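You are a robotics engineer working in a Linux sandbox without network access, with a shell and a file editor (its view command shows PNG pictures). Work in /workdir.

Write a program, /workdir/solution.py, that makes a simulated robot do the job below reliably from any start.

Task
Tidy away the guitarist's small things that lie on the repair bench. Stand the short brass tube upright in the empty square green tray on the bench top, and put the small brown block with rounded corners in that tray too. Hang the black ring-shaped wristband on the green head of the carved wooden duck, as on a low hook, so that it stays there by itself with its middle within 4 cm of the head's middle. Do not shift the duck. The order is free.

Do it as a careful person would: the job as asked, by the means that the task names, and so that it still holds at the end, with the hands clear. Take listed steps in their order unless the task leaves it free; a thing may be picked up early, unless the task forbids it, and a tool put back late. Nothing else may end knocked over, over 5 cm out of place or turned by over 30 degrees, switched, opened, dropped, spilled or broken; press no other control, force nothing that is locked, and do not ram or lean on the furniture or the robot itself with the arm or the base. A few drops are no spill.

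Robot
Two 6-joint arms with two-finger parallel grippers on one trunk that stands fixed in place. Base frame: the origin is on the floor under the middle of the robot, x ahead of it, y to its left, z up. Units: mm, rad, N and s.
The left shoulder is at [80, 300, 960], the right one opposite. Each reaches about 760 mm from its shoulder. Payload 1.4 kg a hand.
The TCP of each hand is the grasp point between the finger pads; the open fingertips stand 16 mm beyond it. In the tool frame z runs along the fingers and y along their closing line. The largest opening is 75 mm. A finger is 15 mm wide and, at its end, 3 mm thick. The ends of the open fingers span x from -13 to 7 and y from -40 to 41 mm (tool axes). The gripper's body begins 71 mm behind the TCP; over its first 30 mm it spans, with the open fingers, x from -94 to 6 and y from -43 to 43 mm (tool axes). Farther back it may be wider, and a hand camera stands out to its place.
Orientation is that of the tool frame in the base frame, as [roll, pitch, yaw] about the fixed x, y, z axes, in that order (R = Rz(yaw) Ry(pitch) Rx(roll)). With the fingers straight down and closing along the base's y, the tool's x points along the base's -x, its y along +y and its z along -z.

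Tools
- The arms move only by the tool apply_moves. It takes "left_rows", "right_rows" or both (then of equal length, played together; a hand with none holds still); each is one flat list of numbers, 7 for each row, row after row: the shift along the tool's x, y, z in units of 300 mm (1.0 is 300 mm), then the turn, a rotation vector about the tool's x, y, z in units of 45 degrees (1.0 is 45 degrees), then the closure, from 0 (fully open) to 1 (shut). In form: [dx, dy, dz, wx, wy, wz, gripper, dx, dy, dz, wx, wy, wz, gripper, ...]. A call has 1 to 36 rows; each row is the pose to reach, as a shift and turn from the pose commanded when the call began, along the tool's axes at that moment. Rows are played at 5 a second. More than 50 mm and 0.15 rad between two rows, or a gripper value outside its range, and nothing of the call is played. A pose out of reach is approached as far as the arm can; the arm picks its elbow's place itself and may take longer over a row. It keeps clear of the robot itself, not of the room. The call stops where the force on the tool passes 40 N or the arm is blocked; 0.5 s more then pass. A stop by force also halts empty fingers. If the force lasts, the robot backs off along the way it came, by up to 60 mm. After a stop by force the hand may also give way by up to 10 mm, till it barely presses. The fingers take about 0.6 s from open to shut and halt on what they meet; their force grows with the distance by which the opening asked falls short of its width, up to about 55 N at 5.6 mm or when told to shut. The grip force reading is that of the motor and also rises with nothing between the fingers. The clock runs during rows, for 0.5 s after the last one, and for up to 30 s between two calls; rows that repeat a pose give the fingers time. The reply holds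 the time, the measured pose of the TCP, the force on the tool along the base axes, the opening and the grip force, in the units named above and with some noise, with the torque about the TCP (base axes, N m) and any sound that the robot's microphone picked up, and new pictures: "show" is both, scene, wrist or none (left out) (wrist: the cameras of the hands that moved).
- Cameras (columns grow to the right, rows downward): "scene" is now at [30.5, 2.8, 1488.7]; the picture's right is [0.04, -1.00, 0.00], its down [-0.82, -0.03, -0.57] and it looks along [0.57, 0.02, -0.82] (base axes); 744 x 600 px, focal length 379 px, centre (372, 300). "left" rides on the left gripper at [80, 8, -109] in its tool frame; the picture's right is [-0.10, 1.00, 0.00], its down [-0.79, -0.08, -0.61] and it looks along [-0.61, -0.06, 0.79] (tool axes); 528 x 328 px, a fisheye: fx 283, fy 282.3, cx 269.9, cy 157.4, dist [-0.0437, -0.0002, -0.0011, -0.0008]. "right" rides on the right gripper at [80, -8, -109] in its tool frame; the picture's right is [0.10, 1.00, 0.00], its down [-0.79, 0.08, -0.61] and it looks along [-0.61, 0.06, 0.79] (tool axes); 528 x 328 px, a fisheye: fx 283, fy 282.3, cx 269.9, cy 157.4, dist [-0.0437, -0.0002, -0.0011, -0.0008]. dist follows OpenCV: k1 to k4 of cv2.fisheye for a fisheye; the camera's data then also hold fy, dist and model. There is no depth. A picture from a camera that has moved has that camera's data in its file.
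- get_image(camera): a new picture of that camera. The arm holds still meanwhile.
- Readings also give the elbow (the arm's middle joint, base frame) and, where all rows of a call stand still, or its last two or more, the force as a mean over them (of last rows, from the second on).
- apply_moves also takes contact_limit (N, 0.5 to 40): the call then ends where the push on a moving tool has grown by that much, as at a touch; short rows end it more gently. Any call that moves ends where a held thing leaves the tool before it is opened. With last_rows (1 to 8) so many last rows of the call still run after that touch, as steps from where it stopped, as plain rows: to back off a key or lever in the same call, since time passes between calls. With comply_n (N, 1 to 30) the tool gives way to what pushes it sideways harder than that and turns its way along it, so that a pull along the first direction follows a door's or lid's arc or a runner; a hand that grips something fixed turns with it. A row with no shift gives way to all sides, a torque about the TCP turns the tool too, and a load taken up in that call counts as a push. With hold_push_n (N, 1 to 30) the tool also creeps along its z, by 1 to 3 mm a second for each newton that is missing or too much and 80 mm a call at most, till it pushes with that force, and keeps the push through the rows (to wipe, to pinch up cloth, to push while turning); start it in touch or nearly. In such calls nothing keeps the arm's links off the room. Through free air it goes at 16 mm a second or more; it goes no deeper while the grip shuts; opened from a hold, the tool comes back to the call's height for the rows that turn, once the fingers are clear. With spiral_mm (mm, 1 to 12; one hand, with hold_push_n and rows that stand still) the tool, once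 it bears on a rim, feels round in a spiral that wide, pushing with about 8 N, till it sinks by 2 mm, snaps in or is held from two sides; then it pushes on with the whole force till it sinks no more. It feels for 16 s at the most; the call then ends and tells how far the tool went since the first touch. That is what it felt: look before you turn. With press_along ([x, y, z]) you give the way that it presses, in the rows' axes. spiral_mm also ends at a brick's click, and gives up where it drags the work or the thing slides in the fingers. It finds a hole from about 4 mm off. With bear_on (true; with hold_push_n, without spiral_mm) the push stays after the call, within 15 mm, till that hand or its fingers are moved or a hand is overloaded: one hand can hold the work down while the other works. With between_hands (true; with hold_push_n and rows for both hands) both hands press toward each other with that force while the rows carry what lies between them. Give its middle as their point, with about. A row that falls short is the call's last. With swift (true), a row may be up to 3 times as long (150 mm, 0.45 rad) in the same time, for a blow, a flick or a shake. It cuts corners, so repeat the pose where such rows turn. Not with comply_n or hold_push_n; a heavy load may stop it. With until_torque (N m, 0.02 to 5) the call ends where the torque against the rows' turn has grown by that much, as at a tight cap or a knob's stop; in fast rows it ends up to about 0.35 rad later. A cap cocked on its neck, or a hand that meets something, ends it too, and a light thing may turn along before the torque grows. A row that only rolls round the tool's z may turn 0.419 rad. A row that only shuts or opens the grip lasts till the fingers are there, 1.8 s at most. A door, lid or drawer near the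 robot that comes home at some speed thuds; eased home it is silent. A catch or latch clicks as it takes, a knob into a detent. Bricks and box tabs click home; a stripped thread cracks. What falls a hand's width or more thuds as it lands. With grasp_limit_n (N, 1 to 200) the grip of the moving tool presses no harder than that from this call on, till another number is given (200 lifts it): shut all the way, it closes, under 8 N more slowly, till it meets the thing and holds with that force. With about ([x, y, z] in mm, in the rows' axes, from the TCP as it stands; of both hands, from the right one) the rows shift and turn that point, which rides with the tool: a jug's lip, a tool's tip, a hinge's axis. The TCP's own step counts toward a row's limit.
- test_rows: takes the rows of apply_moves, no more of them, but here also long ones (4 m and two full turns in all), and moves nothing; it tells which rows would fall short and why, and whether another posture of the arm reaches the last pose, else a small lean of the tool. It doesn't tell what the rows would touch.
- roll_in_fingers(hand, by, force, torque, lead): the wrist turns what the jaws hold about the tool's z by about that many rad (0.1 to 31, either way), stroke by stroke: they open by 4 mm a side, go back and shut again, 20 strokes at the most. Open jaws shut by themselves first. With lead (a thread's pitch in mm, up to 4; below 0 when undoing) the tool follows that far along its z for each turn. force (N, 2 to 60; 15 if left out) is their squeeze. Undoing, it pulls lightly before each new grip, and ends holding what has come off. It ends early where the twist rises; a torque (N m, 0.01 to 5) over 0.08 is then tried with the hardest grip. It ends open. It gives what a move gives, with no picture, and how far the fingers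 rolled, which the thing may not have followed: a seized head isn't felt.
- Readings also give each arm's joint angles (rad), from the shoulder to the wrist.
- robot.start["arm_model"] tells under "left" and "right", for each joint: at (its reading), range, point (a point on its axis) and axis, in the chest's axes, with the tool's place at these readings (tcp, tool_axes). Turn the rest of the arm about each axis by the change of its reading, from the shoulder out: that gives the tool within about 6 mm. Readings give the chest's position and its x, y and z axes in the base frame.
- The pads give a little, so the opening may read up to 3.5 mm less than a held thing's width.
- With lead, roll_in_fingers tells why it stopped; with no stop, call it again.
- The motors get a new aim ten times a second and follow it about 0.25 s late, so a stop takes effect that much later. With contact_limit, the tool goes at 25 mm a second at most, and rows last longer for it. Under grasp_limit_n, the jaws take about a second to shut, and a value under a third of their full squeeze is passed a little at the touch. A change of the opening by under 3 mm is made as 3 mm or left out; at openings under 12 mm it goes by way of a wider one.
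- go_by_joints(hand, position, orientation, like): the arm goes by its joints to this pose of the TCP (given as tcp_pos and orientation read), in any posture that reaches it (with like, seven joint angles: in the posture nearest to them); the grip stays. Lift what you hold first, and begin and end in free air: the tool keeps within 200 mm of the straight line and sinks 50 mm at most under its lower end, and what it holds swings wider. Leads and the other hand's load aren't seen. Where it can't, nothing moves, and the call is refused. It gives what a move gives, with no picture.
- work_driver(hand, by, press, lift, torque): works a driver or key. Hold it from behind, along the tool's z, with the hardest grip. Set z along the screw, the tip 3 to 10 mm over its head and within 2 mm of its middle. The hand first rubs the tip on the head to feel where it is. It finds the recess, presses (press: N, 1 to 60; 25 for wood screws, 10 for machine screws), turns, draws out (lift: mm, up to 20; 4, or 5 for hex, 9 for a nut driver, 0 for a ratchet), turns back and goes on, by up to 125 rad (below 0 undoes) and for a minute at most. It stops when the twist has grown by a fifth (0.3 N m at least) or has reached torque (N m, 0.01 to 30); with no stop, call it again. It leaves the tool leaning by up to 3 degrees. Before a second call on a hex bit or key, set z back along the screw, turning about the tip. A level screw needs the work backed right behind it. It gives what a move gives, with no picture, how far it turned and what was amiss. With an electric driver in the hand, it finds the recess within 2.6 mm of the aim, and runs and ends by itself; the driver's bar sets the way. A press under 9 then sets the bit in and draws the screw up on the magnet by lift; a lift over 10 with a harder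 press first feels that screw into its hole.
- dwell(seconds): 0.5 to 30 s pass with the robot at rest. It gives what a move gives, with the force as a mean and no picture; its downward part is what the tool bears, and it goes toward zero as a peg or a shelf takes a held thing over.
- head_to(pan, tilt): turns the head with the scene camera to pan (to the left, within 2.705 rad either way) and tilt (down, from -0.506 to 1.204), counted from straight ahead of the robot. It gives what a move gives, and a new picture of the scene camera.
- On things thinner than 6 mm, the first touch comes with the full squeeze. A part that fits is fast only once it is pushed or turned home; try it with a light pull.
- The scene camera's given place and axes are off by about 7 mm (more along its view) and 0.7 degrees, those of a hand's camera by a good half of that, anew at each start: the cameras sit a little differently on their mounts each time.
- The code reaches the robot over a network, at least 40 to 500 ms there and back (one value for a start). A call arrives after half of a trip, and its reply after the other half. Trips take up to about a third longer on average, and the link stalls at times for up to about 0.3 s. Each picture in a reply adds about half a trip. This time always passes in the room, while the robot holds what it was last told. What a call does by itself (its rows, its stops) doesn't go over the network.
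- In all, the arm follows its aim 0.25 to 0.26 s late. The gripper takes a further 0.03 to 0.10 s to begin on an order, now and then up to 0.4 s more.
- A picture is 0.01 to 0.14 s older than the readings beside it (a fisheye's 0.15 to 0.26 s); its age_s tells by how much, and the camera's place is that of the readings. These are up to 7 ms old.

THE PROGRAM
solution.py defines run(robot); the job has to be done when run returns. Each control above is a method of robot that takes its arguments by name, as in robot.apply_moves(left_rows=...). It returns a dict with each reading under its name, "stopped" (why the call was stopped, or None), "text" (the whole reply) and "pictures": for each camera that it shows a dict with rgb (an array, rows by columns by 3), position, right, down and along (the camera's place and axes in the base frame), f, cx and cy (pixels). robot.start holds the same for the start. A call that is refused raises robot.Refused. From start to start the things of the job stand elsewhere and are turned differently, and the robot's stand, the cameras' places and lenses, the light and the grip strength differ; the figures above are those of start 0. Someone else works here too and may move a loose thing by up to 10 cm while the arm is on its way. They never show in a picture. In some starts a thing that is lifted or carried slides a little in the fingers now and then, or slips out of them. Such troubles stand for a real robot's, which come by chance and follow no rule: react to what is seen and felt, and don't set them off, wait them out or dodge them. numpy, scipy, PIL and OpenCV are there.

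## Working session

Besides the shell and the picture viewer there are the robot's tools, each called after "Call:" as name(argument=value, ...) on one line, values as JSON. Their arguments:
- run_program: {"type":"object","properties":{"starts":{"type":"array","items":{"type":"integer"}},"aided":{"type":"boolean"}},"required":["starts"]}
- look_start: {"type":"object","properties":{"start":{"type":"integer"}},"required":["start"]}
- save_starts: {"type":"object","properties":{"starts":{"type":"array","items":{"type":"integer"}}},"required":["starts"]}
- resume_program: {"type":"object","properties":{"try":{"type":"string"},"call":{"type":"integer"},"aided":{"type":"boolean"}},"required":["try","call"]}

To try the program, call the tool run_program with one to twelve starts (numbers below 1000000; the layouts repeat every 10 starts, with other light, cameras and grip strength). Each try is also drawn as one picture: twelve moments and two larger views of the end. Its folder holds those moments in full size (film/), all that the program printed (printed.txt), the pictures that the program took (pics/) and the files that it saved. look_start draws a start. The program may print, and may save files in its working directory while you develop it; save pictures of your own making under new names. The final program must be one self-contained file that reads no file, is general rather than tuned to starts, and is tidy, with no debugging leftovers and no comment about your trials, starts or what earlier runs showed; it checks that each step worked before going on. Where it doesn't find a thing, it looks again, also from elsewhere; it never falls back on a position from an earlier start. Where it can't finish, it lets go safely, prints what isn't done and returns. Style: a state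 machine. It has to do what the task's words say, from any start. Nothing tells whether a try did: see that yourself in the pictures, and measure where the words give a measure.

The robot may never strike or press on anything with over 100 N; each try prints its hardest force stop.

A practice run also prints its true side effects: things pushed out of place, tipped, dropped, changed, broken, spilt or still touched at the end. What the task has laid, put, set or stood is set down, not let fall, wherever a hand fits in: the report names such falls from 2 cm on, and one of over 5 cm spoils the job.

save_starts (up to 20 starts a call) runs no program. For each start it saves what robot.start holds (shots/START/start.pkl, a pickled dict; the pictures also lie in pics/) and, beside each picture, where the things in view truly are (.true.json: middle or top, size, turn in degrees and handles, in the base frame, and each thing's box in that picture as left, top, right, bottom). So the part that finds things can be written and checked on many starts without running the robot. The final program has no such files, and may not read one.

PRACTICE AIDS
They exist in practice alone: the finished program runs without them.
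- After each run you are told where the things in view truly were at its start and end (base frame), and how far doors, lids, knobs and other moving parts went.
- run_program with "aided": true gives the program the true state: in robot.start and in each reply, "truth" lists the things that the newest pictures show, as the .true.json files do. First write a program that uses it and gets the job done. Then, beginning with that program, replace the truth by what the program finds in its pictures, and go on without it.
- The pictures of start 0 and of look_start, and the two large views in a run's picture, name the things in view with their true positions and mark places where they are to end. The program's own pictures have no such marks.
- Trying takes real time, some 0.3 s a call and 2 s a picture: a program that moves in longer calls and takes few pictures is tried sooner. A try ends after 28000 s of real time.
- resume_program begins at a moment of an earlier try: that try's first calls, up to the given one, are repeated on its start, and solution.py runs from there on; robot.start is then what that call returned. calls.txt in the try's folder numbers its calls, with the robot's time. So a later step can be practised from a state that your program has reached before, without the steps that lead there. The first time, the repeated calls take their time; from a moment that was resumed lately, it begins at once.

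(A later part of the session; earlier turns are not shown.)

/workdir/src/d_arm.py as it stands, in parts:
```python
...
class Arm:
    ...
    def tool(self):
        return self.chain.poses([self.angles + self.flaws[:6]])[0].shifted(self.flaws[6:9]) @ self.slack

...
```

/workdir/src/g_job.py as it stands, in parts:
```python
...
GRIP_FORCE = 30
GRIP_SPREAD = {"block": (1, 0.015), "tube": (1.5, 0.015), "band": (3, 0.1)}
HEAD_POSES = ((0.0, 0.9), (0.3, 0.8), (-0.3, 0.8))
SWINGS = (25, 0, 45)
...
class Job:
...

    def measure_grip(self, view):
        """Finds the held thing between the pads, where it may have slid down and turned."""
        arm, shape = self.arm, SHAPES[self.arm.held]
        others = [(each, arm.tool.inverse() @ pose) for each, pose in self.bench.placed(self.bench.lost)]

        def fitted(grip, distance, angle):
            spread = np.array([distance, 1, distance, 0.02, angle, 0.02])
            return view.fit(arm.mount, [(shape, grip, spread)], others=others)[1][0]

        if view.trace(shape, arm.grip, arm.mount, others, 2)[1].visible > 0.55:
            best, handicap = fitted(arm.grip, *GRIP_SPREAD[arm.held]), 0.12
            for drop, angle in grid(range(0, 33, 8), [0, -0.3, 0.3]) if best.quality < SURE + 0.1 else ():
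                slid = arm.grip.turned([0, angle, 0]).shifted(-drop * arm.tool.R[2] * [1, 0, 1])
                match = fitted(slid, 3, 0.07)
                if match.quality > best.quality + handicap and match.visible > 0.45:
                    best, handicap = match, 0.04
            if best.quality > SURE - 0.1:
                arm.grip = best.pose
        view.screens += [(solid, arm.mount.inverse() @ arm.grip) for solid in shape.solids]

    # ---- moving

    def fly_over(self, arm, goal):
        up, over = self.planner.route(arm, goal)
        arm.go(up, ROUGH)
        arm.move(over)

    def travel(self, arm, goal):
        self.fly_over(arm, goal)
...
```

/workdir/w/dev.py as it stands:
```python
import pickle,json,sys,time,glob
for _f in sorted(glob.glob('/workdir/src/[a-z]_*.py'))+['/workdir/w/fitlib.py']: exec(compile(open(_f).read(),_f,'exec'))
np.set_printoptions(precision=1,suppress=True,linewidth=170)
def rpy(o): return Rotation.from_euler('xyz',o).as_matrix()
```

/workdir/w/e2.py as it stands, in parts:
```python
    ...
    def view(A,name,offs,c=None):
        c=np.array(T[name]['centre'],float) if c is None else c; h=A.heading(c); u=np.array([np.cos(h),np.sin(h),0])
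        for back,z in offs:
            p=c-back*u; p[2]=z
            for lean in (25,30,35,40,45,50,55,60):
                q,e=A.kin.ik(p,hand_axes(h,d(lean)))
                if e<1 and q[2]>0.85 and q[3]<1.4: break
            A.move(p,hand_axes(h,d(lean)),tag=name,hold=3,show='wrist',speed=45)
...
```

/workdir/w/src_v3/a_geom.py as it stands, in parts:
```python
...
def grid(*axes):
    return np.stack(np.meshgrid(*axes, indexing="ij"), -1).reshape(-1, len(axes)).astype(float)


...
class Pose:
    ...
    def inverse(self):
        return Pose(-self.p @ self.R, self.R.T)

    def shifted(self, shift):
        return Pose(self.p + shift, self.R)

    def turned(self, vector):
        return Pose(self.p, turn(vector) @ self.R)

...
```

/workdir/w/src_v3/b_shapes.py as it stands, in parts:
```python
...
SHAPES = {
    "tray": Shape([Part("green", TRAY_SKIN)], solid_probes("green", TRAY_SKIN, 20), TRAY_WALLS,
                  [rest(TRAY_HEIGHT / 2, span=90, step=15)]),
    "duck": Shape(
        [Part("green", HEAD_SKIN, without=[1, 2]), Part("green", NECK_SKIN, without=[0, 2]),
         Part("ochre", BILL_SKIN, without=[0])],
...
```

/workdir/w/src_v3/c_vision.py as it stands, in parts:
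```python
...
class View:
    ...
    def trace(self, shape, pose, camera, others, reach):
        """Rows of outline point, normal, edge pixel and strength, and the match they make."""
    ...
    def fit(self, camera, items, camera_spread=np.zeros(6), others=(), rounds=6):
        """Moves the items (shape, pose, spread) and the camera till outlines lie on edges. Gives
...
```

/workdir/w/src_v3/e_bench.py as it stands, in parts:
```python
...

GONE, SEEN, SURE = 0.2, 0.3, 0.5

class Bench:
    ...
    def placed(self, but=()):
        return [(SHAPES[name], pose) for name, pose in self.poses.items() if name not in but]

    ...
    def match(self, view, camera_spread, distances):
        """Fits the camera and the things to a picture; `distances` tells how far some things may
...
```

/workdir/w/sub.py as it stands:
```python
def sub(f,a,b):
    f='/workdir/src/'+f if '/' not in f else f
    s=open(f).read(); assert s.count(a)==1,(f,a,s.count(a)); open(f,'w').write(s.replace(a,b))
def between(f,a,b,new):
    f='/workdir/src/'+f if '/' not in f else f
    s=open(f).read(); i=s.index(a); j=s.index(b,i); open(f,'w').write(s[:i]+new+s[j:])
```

```bash
cd /workdir && grep -v watch runs/019_start48/log.txt | cut -c1-210 | sed -n '/plan tube/,/RELEASE/p' | head -24; python3 w/snap.py runs/019_start48 3 3 26:tube 26:tube:- 26:tube:brass 28:tube 28:tube:- 28:tube:brass 30:tube 30:tube:- 30:tube:brass
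```

```text
   75   plan tube right tube risk 0.10 open 55 at [508.3  -2.  892. ] lean 36 head 49 3.4s  
   75 APPROACH c35
   87   look#20 c39 d[ 0.8 -1.7  1.4] 0.8 duck:0.70/1.0 band:0.77/0.3  tube@[508.3  -2.  880. ] e[-5.7 -8.   0. ] 0.1s
   90   look#22 c41 d[ 0.6  1.5 -2.1] 0.2 tray:0.85/0.3 duck:0.66/0.5 band:0.85/0.6 tube:0.80/1.0 block:0.67/0.6  tube@[507.3  -1.4 880. ] e[-6.7 -7.4  0. ] 0.1s
   94   look#24 c44 d[-0.4  0.6 -1.3] 0.2 tray:0.83/0.3 band:0.82/0.4 tube:0.80/1.0  tube@[506.9  -2.4 880. ] e[-7.1 -8.4  0. ] 0.1s
   98   look#26 c46 d[-0.7  0.5  1.2] 0.1 tray:0.78/0.4 band:0.49/0.2 tube:0.56/1.0  tube@[506.5  -2.9 880. ] e[-7.5 -8.9  0. ] 0.1s
   98 GRASP c46
  101 LIFT c47
  104     grip [ 1.   0.4 13.6] d[-3.1  0.4  5.9] [ 0.1  7.8 -0.3] q0.80/0.6 w22.7 at [507.2   0.5 901.2] tilt9 ([510.0, 5.0, 903.0], 1)
  104   look#28 c49 d[-0.5  0.1 -0.3] 0.2 tray:0.84/0.3 duck:0.69/0.3 band:0.83/0.4  0.1s
  104 CARRY c49
  111     grip [ 1.   0.1 16.3] d[ 0.  -0.3  2.7] [-0.3  2.   0.1] q0.72/0.6 w22.7 at [ 592.9 -145.7  953.3] tilt2 ([591.0, -136.0, 959.0], 9)
  111   look#30 c53 d[-2.3  4.  -0.7] 1.1 tray:0.89/0.5 band:0.90/0.8 block:0.89/1.0  tray@[ 614.7 -177.6  875. ] e[-5.3 -8.6  0. ] 0.1s
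  117     grip [ 1.   0.1 16.3] SAME q0.38/0.1 w22.7 at [ 588.9 -144.2  890.5] tilt1 ([590.0, -140.0, 893.0], 9)
  117   look#32 c57 d[ 2.  -1.8 -1.1] 0.6 tray:0.73/0.8 band:0.87/0.5  tray@[ 612.1 -176.   875. ] e[-7.9 -7.   0. ] 0.1s
  119     grip [ 1.   0.1 16.3] SAME q0.37/0.1 w22.7 at [ 588.4 -142.2  895.8] tilt0 ([587.0, -136.0, 900.0], 10)
  119   look#34 c59 d[ 0.5 -0.4  0.4] 0.1 tray:0.73/0.8 band:0.89/0.7 block:0.60/0.2  tray@[ 612.6 -175.9  875. ] e[-7.4 -6.9  0. ] 0.1s
  121   plan tube right tray risk 0.56 open 33 at [ 583.7 -145.8  893.6] lean 43 head 1 1.4s err [-4.9  2.5 -1.5]
  121 RELEASE c60
```

View /workdir/w/sheet.png

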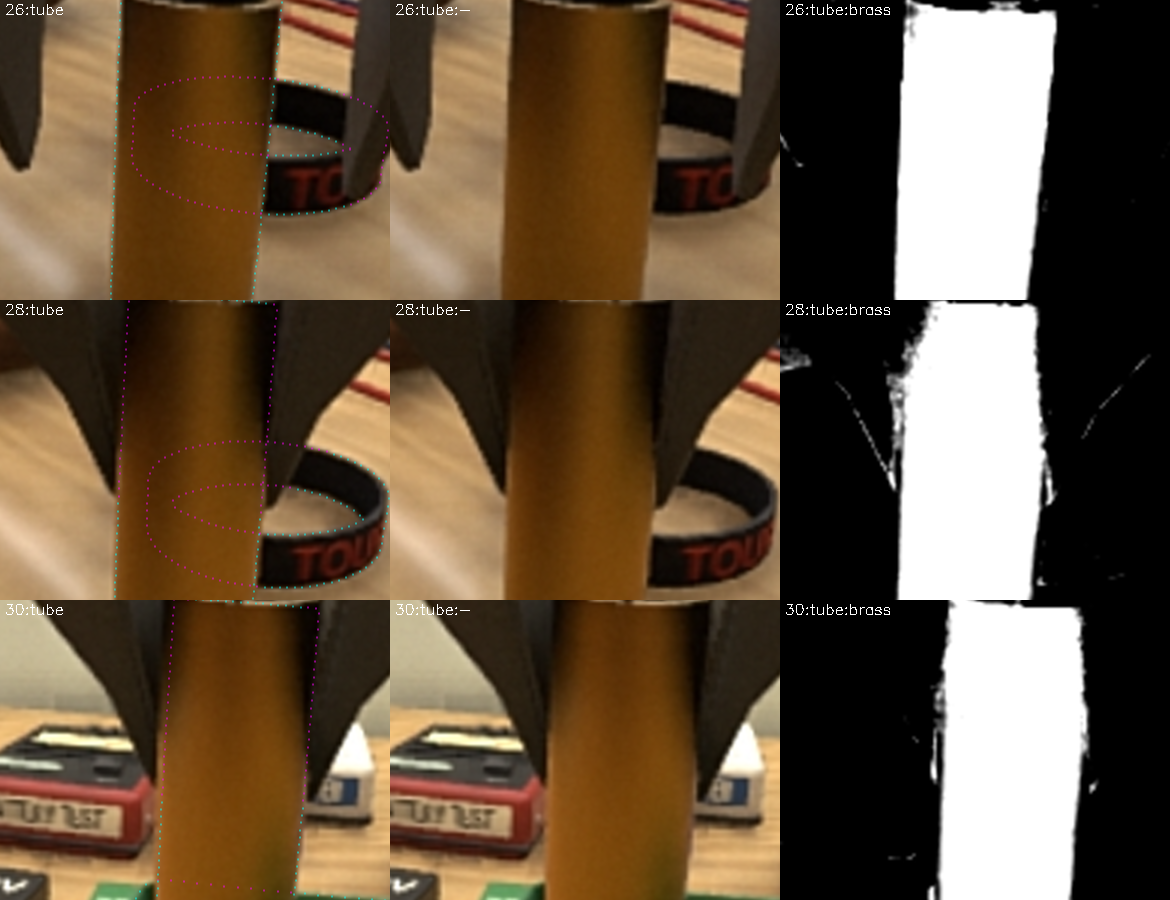

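```bash
cd /workdir && cat > /tmp/e.py <<'E'
exec(open('/workdir/w/sub.py').read())
between('g_job.py','    def measure_grip','    # ---- moving','''    def measure_grip(self, view):
        """Finds the held thing between the pads, where it may have slid down. Only the band shows
        well how it has turned there."""
        arm, shape = self.arm, SHAPES[self.arm.held]
        others = [(each, arm.tool.inverse() @ pose) for each, pose in self.bench.placed(self.bench.lost)]
        spread = np.array([2, 1, 2, 0.02, 0.1 if arm.held == "band" else 0.02, 0.02])

        def fitted(drop, angle):
            grip = arm.grip.turned([0, angle, 0]).shifted(-drop * arm.tool.R[2] * [1, 0, 1])
            return view.fit(arm.mount, [(shape, grip, spread)], others=others)[1][0]

        if view.trace(shape, arm.grip, arm.mount, others, 2)[1].visible > 0.55:
            best = fitted(0, 0)
            if best.quality < HELD:
                angles = [0, -0.35, 0.35] if arm.held == "band" else [0]
                matches = [fitted(*change) for change in grid(range(-6, 37, 6), angles)]
                best = max([best] + matches, key=lambda match: match.quality * (match.visible > 0.45))
            if best.quality > HELD:
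                arm.grip = best.pose
        view.screens += [(solid, arm.mount.inverse() @ arm.grip) for solid in shape.solids]

''')
sub('g_job.py','GRIP_SPREAD = {"block": (1, 0.015), "tube": (1.5, 0.015), "band": (3, 0.1)}\n','')
sub('e_bench.py','GONE, SEEN, SURE = 0.2, 0.3, 0.5','GONE, SEEN, HELD, SURE = 0.2, 0.3, 0.4, 0.5')
E
python3 /tmp/e.py; python3 w/ev4.py runs/019_start4* runs/014_start3*;  python3 w/ev4.py -v runs/019_start4[69]
```

```text
019_start40 12 block      q0.72/0.8 ahead -4.3 z 1.6 tilt 2/7 0.0s
019_start40 14 block SAME q0.66/0.4 ahead -2.8 z 0.3 tilt 1/6 0.0s
019_start41 37 band      q0.71/0.7 ahead 4.8 z -2.0 tilt 12/12 0.0s
019_start42 17 block      q0.45/0.9 ahead -4.9 z 2.6 tilt 2/1 0.0s
019_start44 10 block      q0.44/0.9 ahead -4.7 z 1.6 tilt 0/1 0.0s
019_start44 14 block SAME q0.30/0.4 ahead -4.7 z -0.7 tilt 2/1 0.0s
019_start44 34 tube SAME q0.38/0.1 ahead 5.6 z -3.4 tilt 6/6 0.0s
019_start44 36 tube SAME q0.68/0.1 ahead 5.5 z -4.0 tilt 7/7 0.0s
019_start44 55 band      q0.74/0.7 ahead 5.1 z -2.7 tilt 13/14 0.0s
019_start44 57 band      q0.75/0.8 ahead 4.7 z -2.5 tilt 14/14 0.0s
019_start45 12 block      q0.58/0.8 ahead -4.7 z 0.2 tilt 3/1 0.0s
019_start46 10 block      q0.49/0.9 ahead 1.9 z -0.6 tilt 5/0 0.0s
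019_start46 14 block      q0.59/0.8 ahead 4.4 z -4.6 tilt 11/4 0.0s
019_start46 16 block SAME q0.47/0.3 ahead 7.4 z -5.8 tilt 9/1 0.0s
019_start46 18 block SAME q0.56/0.4 ahead 7.4 z -6.1 tilt 9/0 0.0s
019_start46 40 tube      q0.66/1.0 ahead -5.3 z 0.2 tilt 2/5 0.0s
019_start46 66 band      q0.75/0.7 ahead 6.0 z -2.7 tilt 14/14 0.0s
019_start48 28 tube      q0.74/0.6 ahead 4.5 z -2.6 tilt 2/1 0.0s
019_start48 30 tube      q0.73/0.6 ahead 5.1 z -4.9 tilt 8/9 0.0s
019_start48 32 tube SAME q0.34/0.1 ahead 8.2 z -5.3 tilt 8/9 0.0s
019_start48 34 tube SAME q0.36/0.1 ahead 8.8 z -4.8 tilt 9/10 0.0s
019_start49 21 block      q0.67/1.0 ahead -6.5 z 0.2 tilt 2/4 0.0s
014_start31 94 block      q0.54/0.9 ahead -7.4 z -0.1 tilt 10/9 0.0s
014_start31 97 block      q0.52/0.9 ahead -7.1 z 1.0 tilt 6/5 0.0s
block 56 [[2.0, 4.8, 7.4], [0.8, 2.4, 6.1], [0.8, 4.2, 8.6]]
tube 42 [[1.5, 5.3, 8.8], [0.9, 3.4, 5.3], [0.5, 1.2, 3.8]]
band 48 [[1.5, 3.7, 6.0], [0.9, 2.1, 2.7], [0.3, 0.6, 1.0]]
019_start46 10 block      q0.49/0.9 ahead 1.9 z -0.6 tilt 5/0 0.0s
019_start46 12 block      q0.67/0.8 ahead 0.3 z -2.9 tilt 4/6 0.0s
019_start46 14 block      q0.59/0.8 ahead 4.4 z -4.6 tilt 11/4 0.0s
019_start46 16 block SAME q0.47/0.3 ahead 7.4 z -5.8 tilt 9/1 0.0s
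019_start46 18 block SAME q0.56/0.4 ahead 7.4 z -6.1 tilt 9/0 0.0s
019_start46 32 tube      q0.83/0.9 ahead 1.5 z -0.7 tilt 3/3 0.2s
019_start46 34 tube      q0.81/0.9 ahead 1.7 z -1.6 tilt 3/4 0.0s
019_start46 37 tube      q0.69/1.0 ahead -1.9 z -0.7 tilt 2/6 0.0s
019_start46 40 tube      q0.66/1.0 ahead -5.3 z 0.2 tilt 2/5 0.0s
019_start46 43 tube      q0.71/1.0 ahead -3.0 z -0.3 tilt 2/5 0.0s
019_start46 58 band      q0.86/0.8 ahead 0.4 z -0.2 tilt 2/2 0.0s
019_start46 60 band      q0.83/0.8 ahead 1.4 z 0.9 tilt 14/14 0.0s
019_start46 62 band      q0.78/0.8 ahead 2.3 z 1.6 tilt 14/14 0.0s
019_start46 64 band      q0.73/0.7 ahead 3.6 z -1.1 tilt 13/13 0.0s
019_start46 66 band      q0.75/0.7 ahead 6.0 z -2.7 tilt 14/14 0.0s
019_start49 10 block      q0.83/1.0 ahead 0.1 z 0.7 tilt 2/1 0.1s
019_start49 12 block      q0.77/1.0 ahead -1.1 z 0.2 tilt 2/1 0.0s
019_start49 15 block      q0.77/1.0 ahead -0.2 z -0.3 tilt 4/3 0.0s
019_start49 18 block      q0.52/1.0 ahead -3.8 z -0.9 tilt 2/3 0.0s
019_start49 21 block      q0.67/1.0 ahead -6.5 z 0.2 tilt 2/4 0.0s
block 10 [[2.8, 7.4, 7.4], [0.8, 5.8, 6.1], [2.1, 8.0, 8.6]]
tube 5 [[1.9, 4.4, 5.3], [0.7, 1.2, 1.6], [2.7, 3.4, 3.8]]
band 5 [[2.3, 5.0, 6.0], [1.1, 2.3, 2.7], [0.1, 0.3, 0.4]]
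```

```bash
cd /workdir && ls && ls src w && wc -l src/*.py && cat src/a_geom.py src/b_shapes.py
```

```text
log.txt
moves.txt
pics
runs
shots
solution.py
src
start0
w
src:
a_geom.py
b_shapes.py
c_vision.py
d_arm.py
e_bench.py
f_plan.py
g_job.py

w:
b1.py
b2.py
b3.py
b4.py
b5.py
b6.py
b7.py
base.py
cam.py
data.py
dev.py
e1.py
e2.py
edges.pkl
ev1.pkl
ev1.py
ev2.py
ev3.py
ev4.py
f1.py
f2.py
f3.py
f4.py
fingers.pkl
fitlib.py
h1.py
k1.py
kin.py
label.py
labels.pkl
lagdata.py
log.py
mk.sh
mounts.pkl
ov.py
ov0.png
ov1.png
ov2.png
ov3.png
p1.py
p2.py
replay.py
s1.png
s1.py
s2.py
s3.py
sheet.png
sheet.py
slacks.pkl
snap.py
solved.pkl
solved2.pkl
src_v1
src_v2
src_v3
sub.py
t1.py
t10.py
t11.py
t12.py
t2.py
t3.py
t4.py
t5.py
t6.py
t7.py
t8.py
t9.py
tones.py
tr.py
x1.py
x2.py
x3.py
x4.py
x5.py
x6.py
z.png
z2.png
  110 src/a_geom.py
  106 src/b_shapes.py
  251 src/c_vision.py
  201 src/d_arm.py
  125 src/e_bench.py
  179 src/f_plan.py
  283 src/g_job.py
 1255 total
import cv2
import numpy as np
from scipy.spatial import ConvexHull
from scipy.spatial.transform import Rotation

BENCH = 850.0
UP = np.array([0.0, 0.0, 1.0])
DEG = np.pi / 180
NOTHING = np.empty((0, 3))
DESTINATION = {"block": "tray", "tube": "tray", "band": "duck"}


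# ---------------------------------------------------------------- geometry

def turn(vector):
    return Rotation.from_rotvec(vector).as_matrix()


def turn_vector(matrix):
    return Rotation.from_matrix(matrix).as_rotvec()


def orthonormal(axes):
    return Rotation.from_matrix(np.transpose(axes)).as_matrix()


def yawed(angle):
    return turn(np.multiply.outer(angle, UP))


def length(vectors):
    return np.linalg.norm(vectors, axis=-1)


def unit(vectors):
    return vectors / np.maximum(length(vectors), 1e-9)[..., None]


def ramp(value, low, high):
    return np.clip((value - low) / (high - low), 0, 1)


def grid(*axes):
    return np.stack(np.meshgrid(*axes, indexing="ij"), -1).reshape(-1, len(axes)).astype(float)


def circle(radius, z, count=32):
    angle = np.arange(count) * 2 * np.pi / count
    return np.c_[radius * np.cos(angle), radius * np.sin(angle), np.full(count, float(z))]


def cylinder(radius, low, high, count=32):
    return np.r_[circle(radius, low, count), circle(radius, high, count)]


def ellipsoid(radii, count=24):
    levels = np.linspace(-np.pi / 2, np.pi / 2, count // 2 + 1)
    return np.concatenate([circle(np.cos(a), np.sin(a), count) for a in levels]) * radii


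def rounded_box(low, high, radii):
    corners = grid(*zip(np.add(low, radii), np.subtract(high, radii)))
    return (corners[:, None] + ellipsoid(radii, 12)).reshape(-1, 3)


class Pose:
    def __init__(self, position, axes=np.eye(3)):
        self.p, self.R = np.array(position, float), np.array(axes, float)

    def __call__(self, points):
        return np.asarray(points) @ self.R.T + self.p

    def __matmul__(self, other):
        return Pose(self(other.p), self.R @ other.R)

    def inverse(self):
        return Pose(-self.p @ self.R, self.R.T)

    def shifted(self, shift):
        return Pose(self.p + shift, self.R)

    def turned(self, vector):
        return Pose(self.p, turn(vector) @ self.R)

    def toward(self, other, share):
        return self.shifted(share * (other.p - self.p)).turned(share * turn_vector(other.R @ self.R.T))

    def gap(self, other):
        """Distance and angle to another pose."""
        return length(other.p - self.p), length(turn_vector(other.R @ self.R.T))


ORIGIN = Pose(np.zeros(3))


class Solid:
    """The convex hull of some points."""

    def __init__(self, points):
        planes = np.unique(ConvexHull(points).equations.round(3), axis=0)
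        self.normals, self.offsets = planes[:, :3], planes[:, 3]

    def distance(self, points):
        return (points @ self.normals.T + self.offsets).max(-1)

    def hides(self, eye, points, margin):
        slope = (points - eye) @ self.normals.T + 1e-9
        cut = (margin - self.normals @ eye - self.offsets) / slope
        enters = np.where(slope < 0, cut, 0).max(-1)
        return enters < np.where(slope > 0, cut, 1).min(-1, initial=1)


# ---------------------------------------------------------------- shapes

class Part:
    """A convex piece of one colour. Its outline counts only where it lies within the parts
    `within` and outside the parts `without`. A hole has the colour outside it. A flat piece
    shows only to a camera that it is `facing`."""

    def __init__(self, colour, points, hole=False, within=(), without=(), facing=None):
        self.colour, self.points = colour, np.asarray(points, float)
        self.hole, self.within, self.without, self.facing = hole, within, without, facing

    def shows(self, eye):
        return self.facing is None or unit(eye - self.points.mean(0)) @ self.facing > 0.25


class Shape:
    """A thing's parts (for outlines), probes (colour, points, weight; for coarse searches),
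    solids (for hiding and clearance) and rests (height of its origin, axes, yaws to try)."""

    def __init__(self, parts, probes=(), solids=(), rests=()):
        self.parts, self.probes, self.rests = parts, probes, rests
        self.solids = [Solid(points) for points in solids]
        self.corners = np.concatenate(solids) if solids else None


def solid_probes(colour, points, margin=8.0):
    points = points[np.linspace(0, len(points) - 1, 23).astype(int)]
    middle = (points.min(0) + points.max(0)) / 2
    spokes = points - middle
    return [(colour, middle + np.r_[spokes * 0.75, spokes[::3] * 0.3], 1.0),
            (colour, points + margin * unit(spokes), -0.8)]


def rest(height, tip=(0, 0, 0), span=1, step=20):
    return height, turn(np.multiply(tip, DEG)), np.arange(0, span, step) * DEG


TUBE_RADIUS, TUBE_BORE, TUBE_LENGTH = 12.5, 9.7, 60.0
BLOCK_SIZE = np.array([50.0, 35.0, 30.0])
BAND_RADIUS, BAND_BORE, BAND_WIDTH = 33.9, 31.7, 14.0
BAND_MIDDLE, BAND_PINCH, TUBE_HOLD = 32.5, 4.0, 12.0
TRAY_INNER, TRAY_HEIGHT, TRAY_FLOOR = 60.0, 50.0, 3.0
HEAD_RADII, HEAD_HEIGHT = np.array([28.7, 19.2, 21.8]), 115.3

TUBE_SKIN = cylinder(TUBE_RADIUS, -TUBE_LENGTH / 2, TUBE_LENGTH / 2)
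TUBE_ENDS = [Part(colour, circle(radius, end * TUBE_LENGTH / 2), colour == "brass", [0], facing=end * UP)
             for colour, radius in (("brass", TUBE_RADIUS + 0.3), ("black", TUBE_BORE)) for end in (1, -1)]
BLOCK_SKIN = rounded_box([-25, -17.5, -8.6], [25, 17.5, 15], [5.8, 5.8, 5.8])
TRAY_SKIN = np.r_[rounded_box([-65.6, -65.6, 23], [65.6, 65.6, 23], [7.4, 7.4, 0]),
                  rounded_box([-63.2, -63.2, -25], [63.2, 63.2, -25], [7.4, 7.4, 0])]
TRAY_WALLS = [grid([TRAY_INNER + 1, 65], [-65, 65], [-25, 25]) @ yawed(a * DEG) for a in (0, 90, 180, 270)]
BAND_WALL = grid([BAND_BORE, BAND_RADIUS], [-8.8, 8.8], [-BAND_WIDTH / 2, BAND_WIDTH / 2])
HEAD_SKIN = ellipsoid(HEAD_RADII)
NECK_SKIN = cylinder(14.4, -50, -10, 16) + [3.6, 0, 0]
BILL_SKIN = np.r_[grid([-26], [-9.7, 9.7], [-8.5, -0.7]), grid([-61], [-9, 9], [-14.6, -12.5])]
BODY_SKIN = np.r_[grid([-28], [-15, 15], [-95, -65]), grid([15, 100], [-45, 45], [-100, -65]),
                  grid([5, 100], [-20, 20], [-HEAD_HEIGHT, -45]), grid([163], [-9, 9], [-42, -30])]

SHAPES = {
    "tray": Shape([Part("green", TRAY_SKIN)], solid_probes("green", TRAY_SKIN, 20), TRAY_WALLS,
                  [rest(TRAY_HEIGHT / 2, span=90, step=15)]),
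    "duck": Shape(
        [Part("green", HEAD_SKIN, without=[1, 2]), Part("green", NECK_SKIN, without=[0, 2]),
         Part("ochre", BILL_SKIN, without=[0])],
        solid_probes("green", HEAD_SKIN) + [("ochre", grid([-56, -46, -36], [-4, 4], [-8]), 0.7),
                                            ("reddish", grid([50, 75, 100], [-20, 0, 20], [-65]), 0.5)],
        [ellipsoid(HEAD_RADII, 12), NECK_SKIN, BILL_SKIN, BODY_SKIN], [rest(HEAD_HEIGHT, span=360)]),
    "band": Shape(
        [Part("black", cylinder(BAND_RADIUS, -BAND_WIDTH / 2, BAND_WIDTH / 2, 48)),
         Part("black", circle(BAND_BORE, BAND_WIDTH / 2, 48), hole=True, within=[2]),
         Part("black", circle(BAND_BORE, -BAND_WIDTH / 2, 48), hole=True, within=[1])],
        [("black", circle(BAND_BORE + 1, 0, 24), 1.0),
         ("black", np.r_[circle(48, 0, 16), circle(8, 0, 8)], -0.8)],
        [BAND_WALL @ yawed(a * DEG) for a in range(0, 360, 30)], [rest(BAND_WIDTH / 2)]),
    "block": Shape([Part("brown", BLOCK_SKIN)], solid_probes("reddish", BLOCK_SKIN),
                   [grid(*np.outer(BLOCK_SIZE, np.linspace(-0.5, 0.5, 3)))],
                   [rest(15, span=180), rest(15, (180, 0, 0), 180), rest(17.5, (90, 0, 0), 360),
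                    rest(25, (0, 90, 0), 360)]),
    "tube": Shape([Part("brass", TUBE_SKIN, without=[1, 2])] + TUBE_ENDS, solid_probes("golden", TUBE_SKIN),
                  [np.concatenate([circle(TUBE_RADIUS, z, 12) for z in np.linspace(-0.5, 0.5, 4) * TUBE_LENGTH])],
                  [rest(TUBE_LENGTH / 2), rest(TUBE_RADIUS, (0, 90, 0), 180, 15)]),
}

OPEN = 75.0
USUAL_UP = np.array([-np.sin(35 * DEG), 0, -np.cos(35 * DEG)])
FINGER_TIP = np.array([[5.5, 0, 16], [5.5, 2.6, 16], [-5.3, 0, 16.3], [-16.5, 0, 4],
                       [-34.4, 0, -24.6], [8.4, 8.1, -24.6]])
FINGER = np.r_[FINGER_TIP, [[8.4, 22, -55], [8.4, 22, -70], [8.4, 0, -70], [-60, 0, -70]]]
PALM = grid([-94, 10], [-68, 68], [-57, -110])
FINGER_SOLID, PALM_SOLID = Solid(FINGER), Solid(PALM)
FINGER_EDGES = np.concatenate([np.linspace(*ends) for ends in (
    ([6, 0, 16], [8, 0, -55], 8), ([6, 3, 16], [8, 8, -20], 5), ([8, 10, -27], [8, 22, -55], 4),
    ([-6, 0, 16], [-18, 0, 3], 3), ([-6, 3, 16], [-18, 6, 3], 3), ([-23, 0, -5], [-55, 0, -55], 5),
    ([-23, 8, -5], [-55, 20, -55], 5))])
HAND_BODY = np.r_[grid([-94, -60, -26, 8], np.linspace(-60, 60, 5), [-60]), grid([-94, 8], [-60, 0, 60], [-100]),
                  grid([30, 55], [0], [-116]), ellipsoid([15, 23, 15], 8)[7:-7] + [86, 0, -116],
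                  np.concatenate([circle(35, z, 6) for z in (-140, -190, -240)]) - [44, 0, 0]]


def finger_poses(opening):
    return [Pose([0, side * opening / 2, 0], np.diag([1, side, 1])) for side in (1, -1)]


OPEN_TIPS = Shape([Part("grey", pose(FINGER_TIP)) for pose in finger_poses(OPEN)])
```

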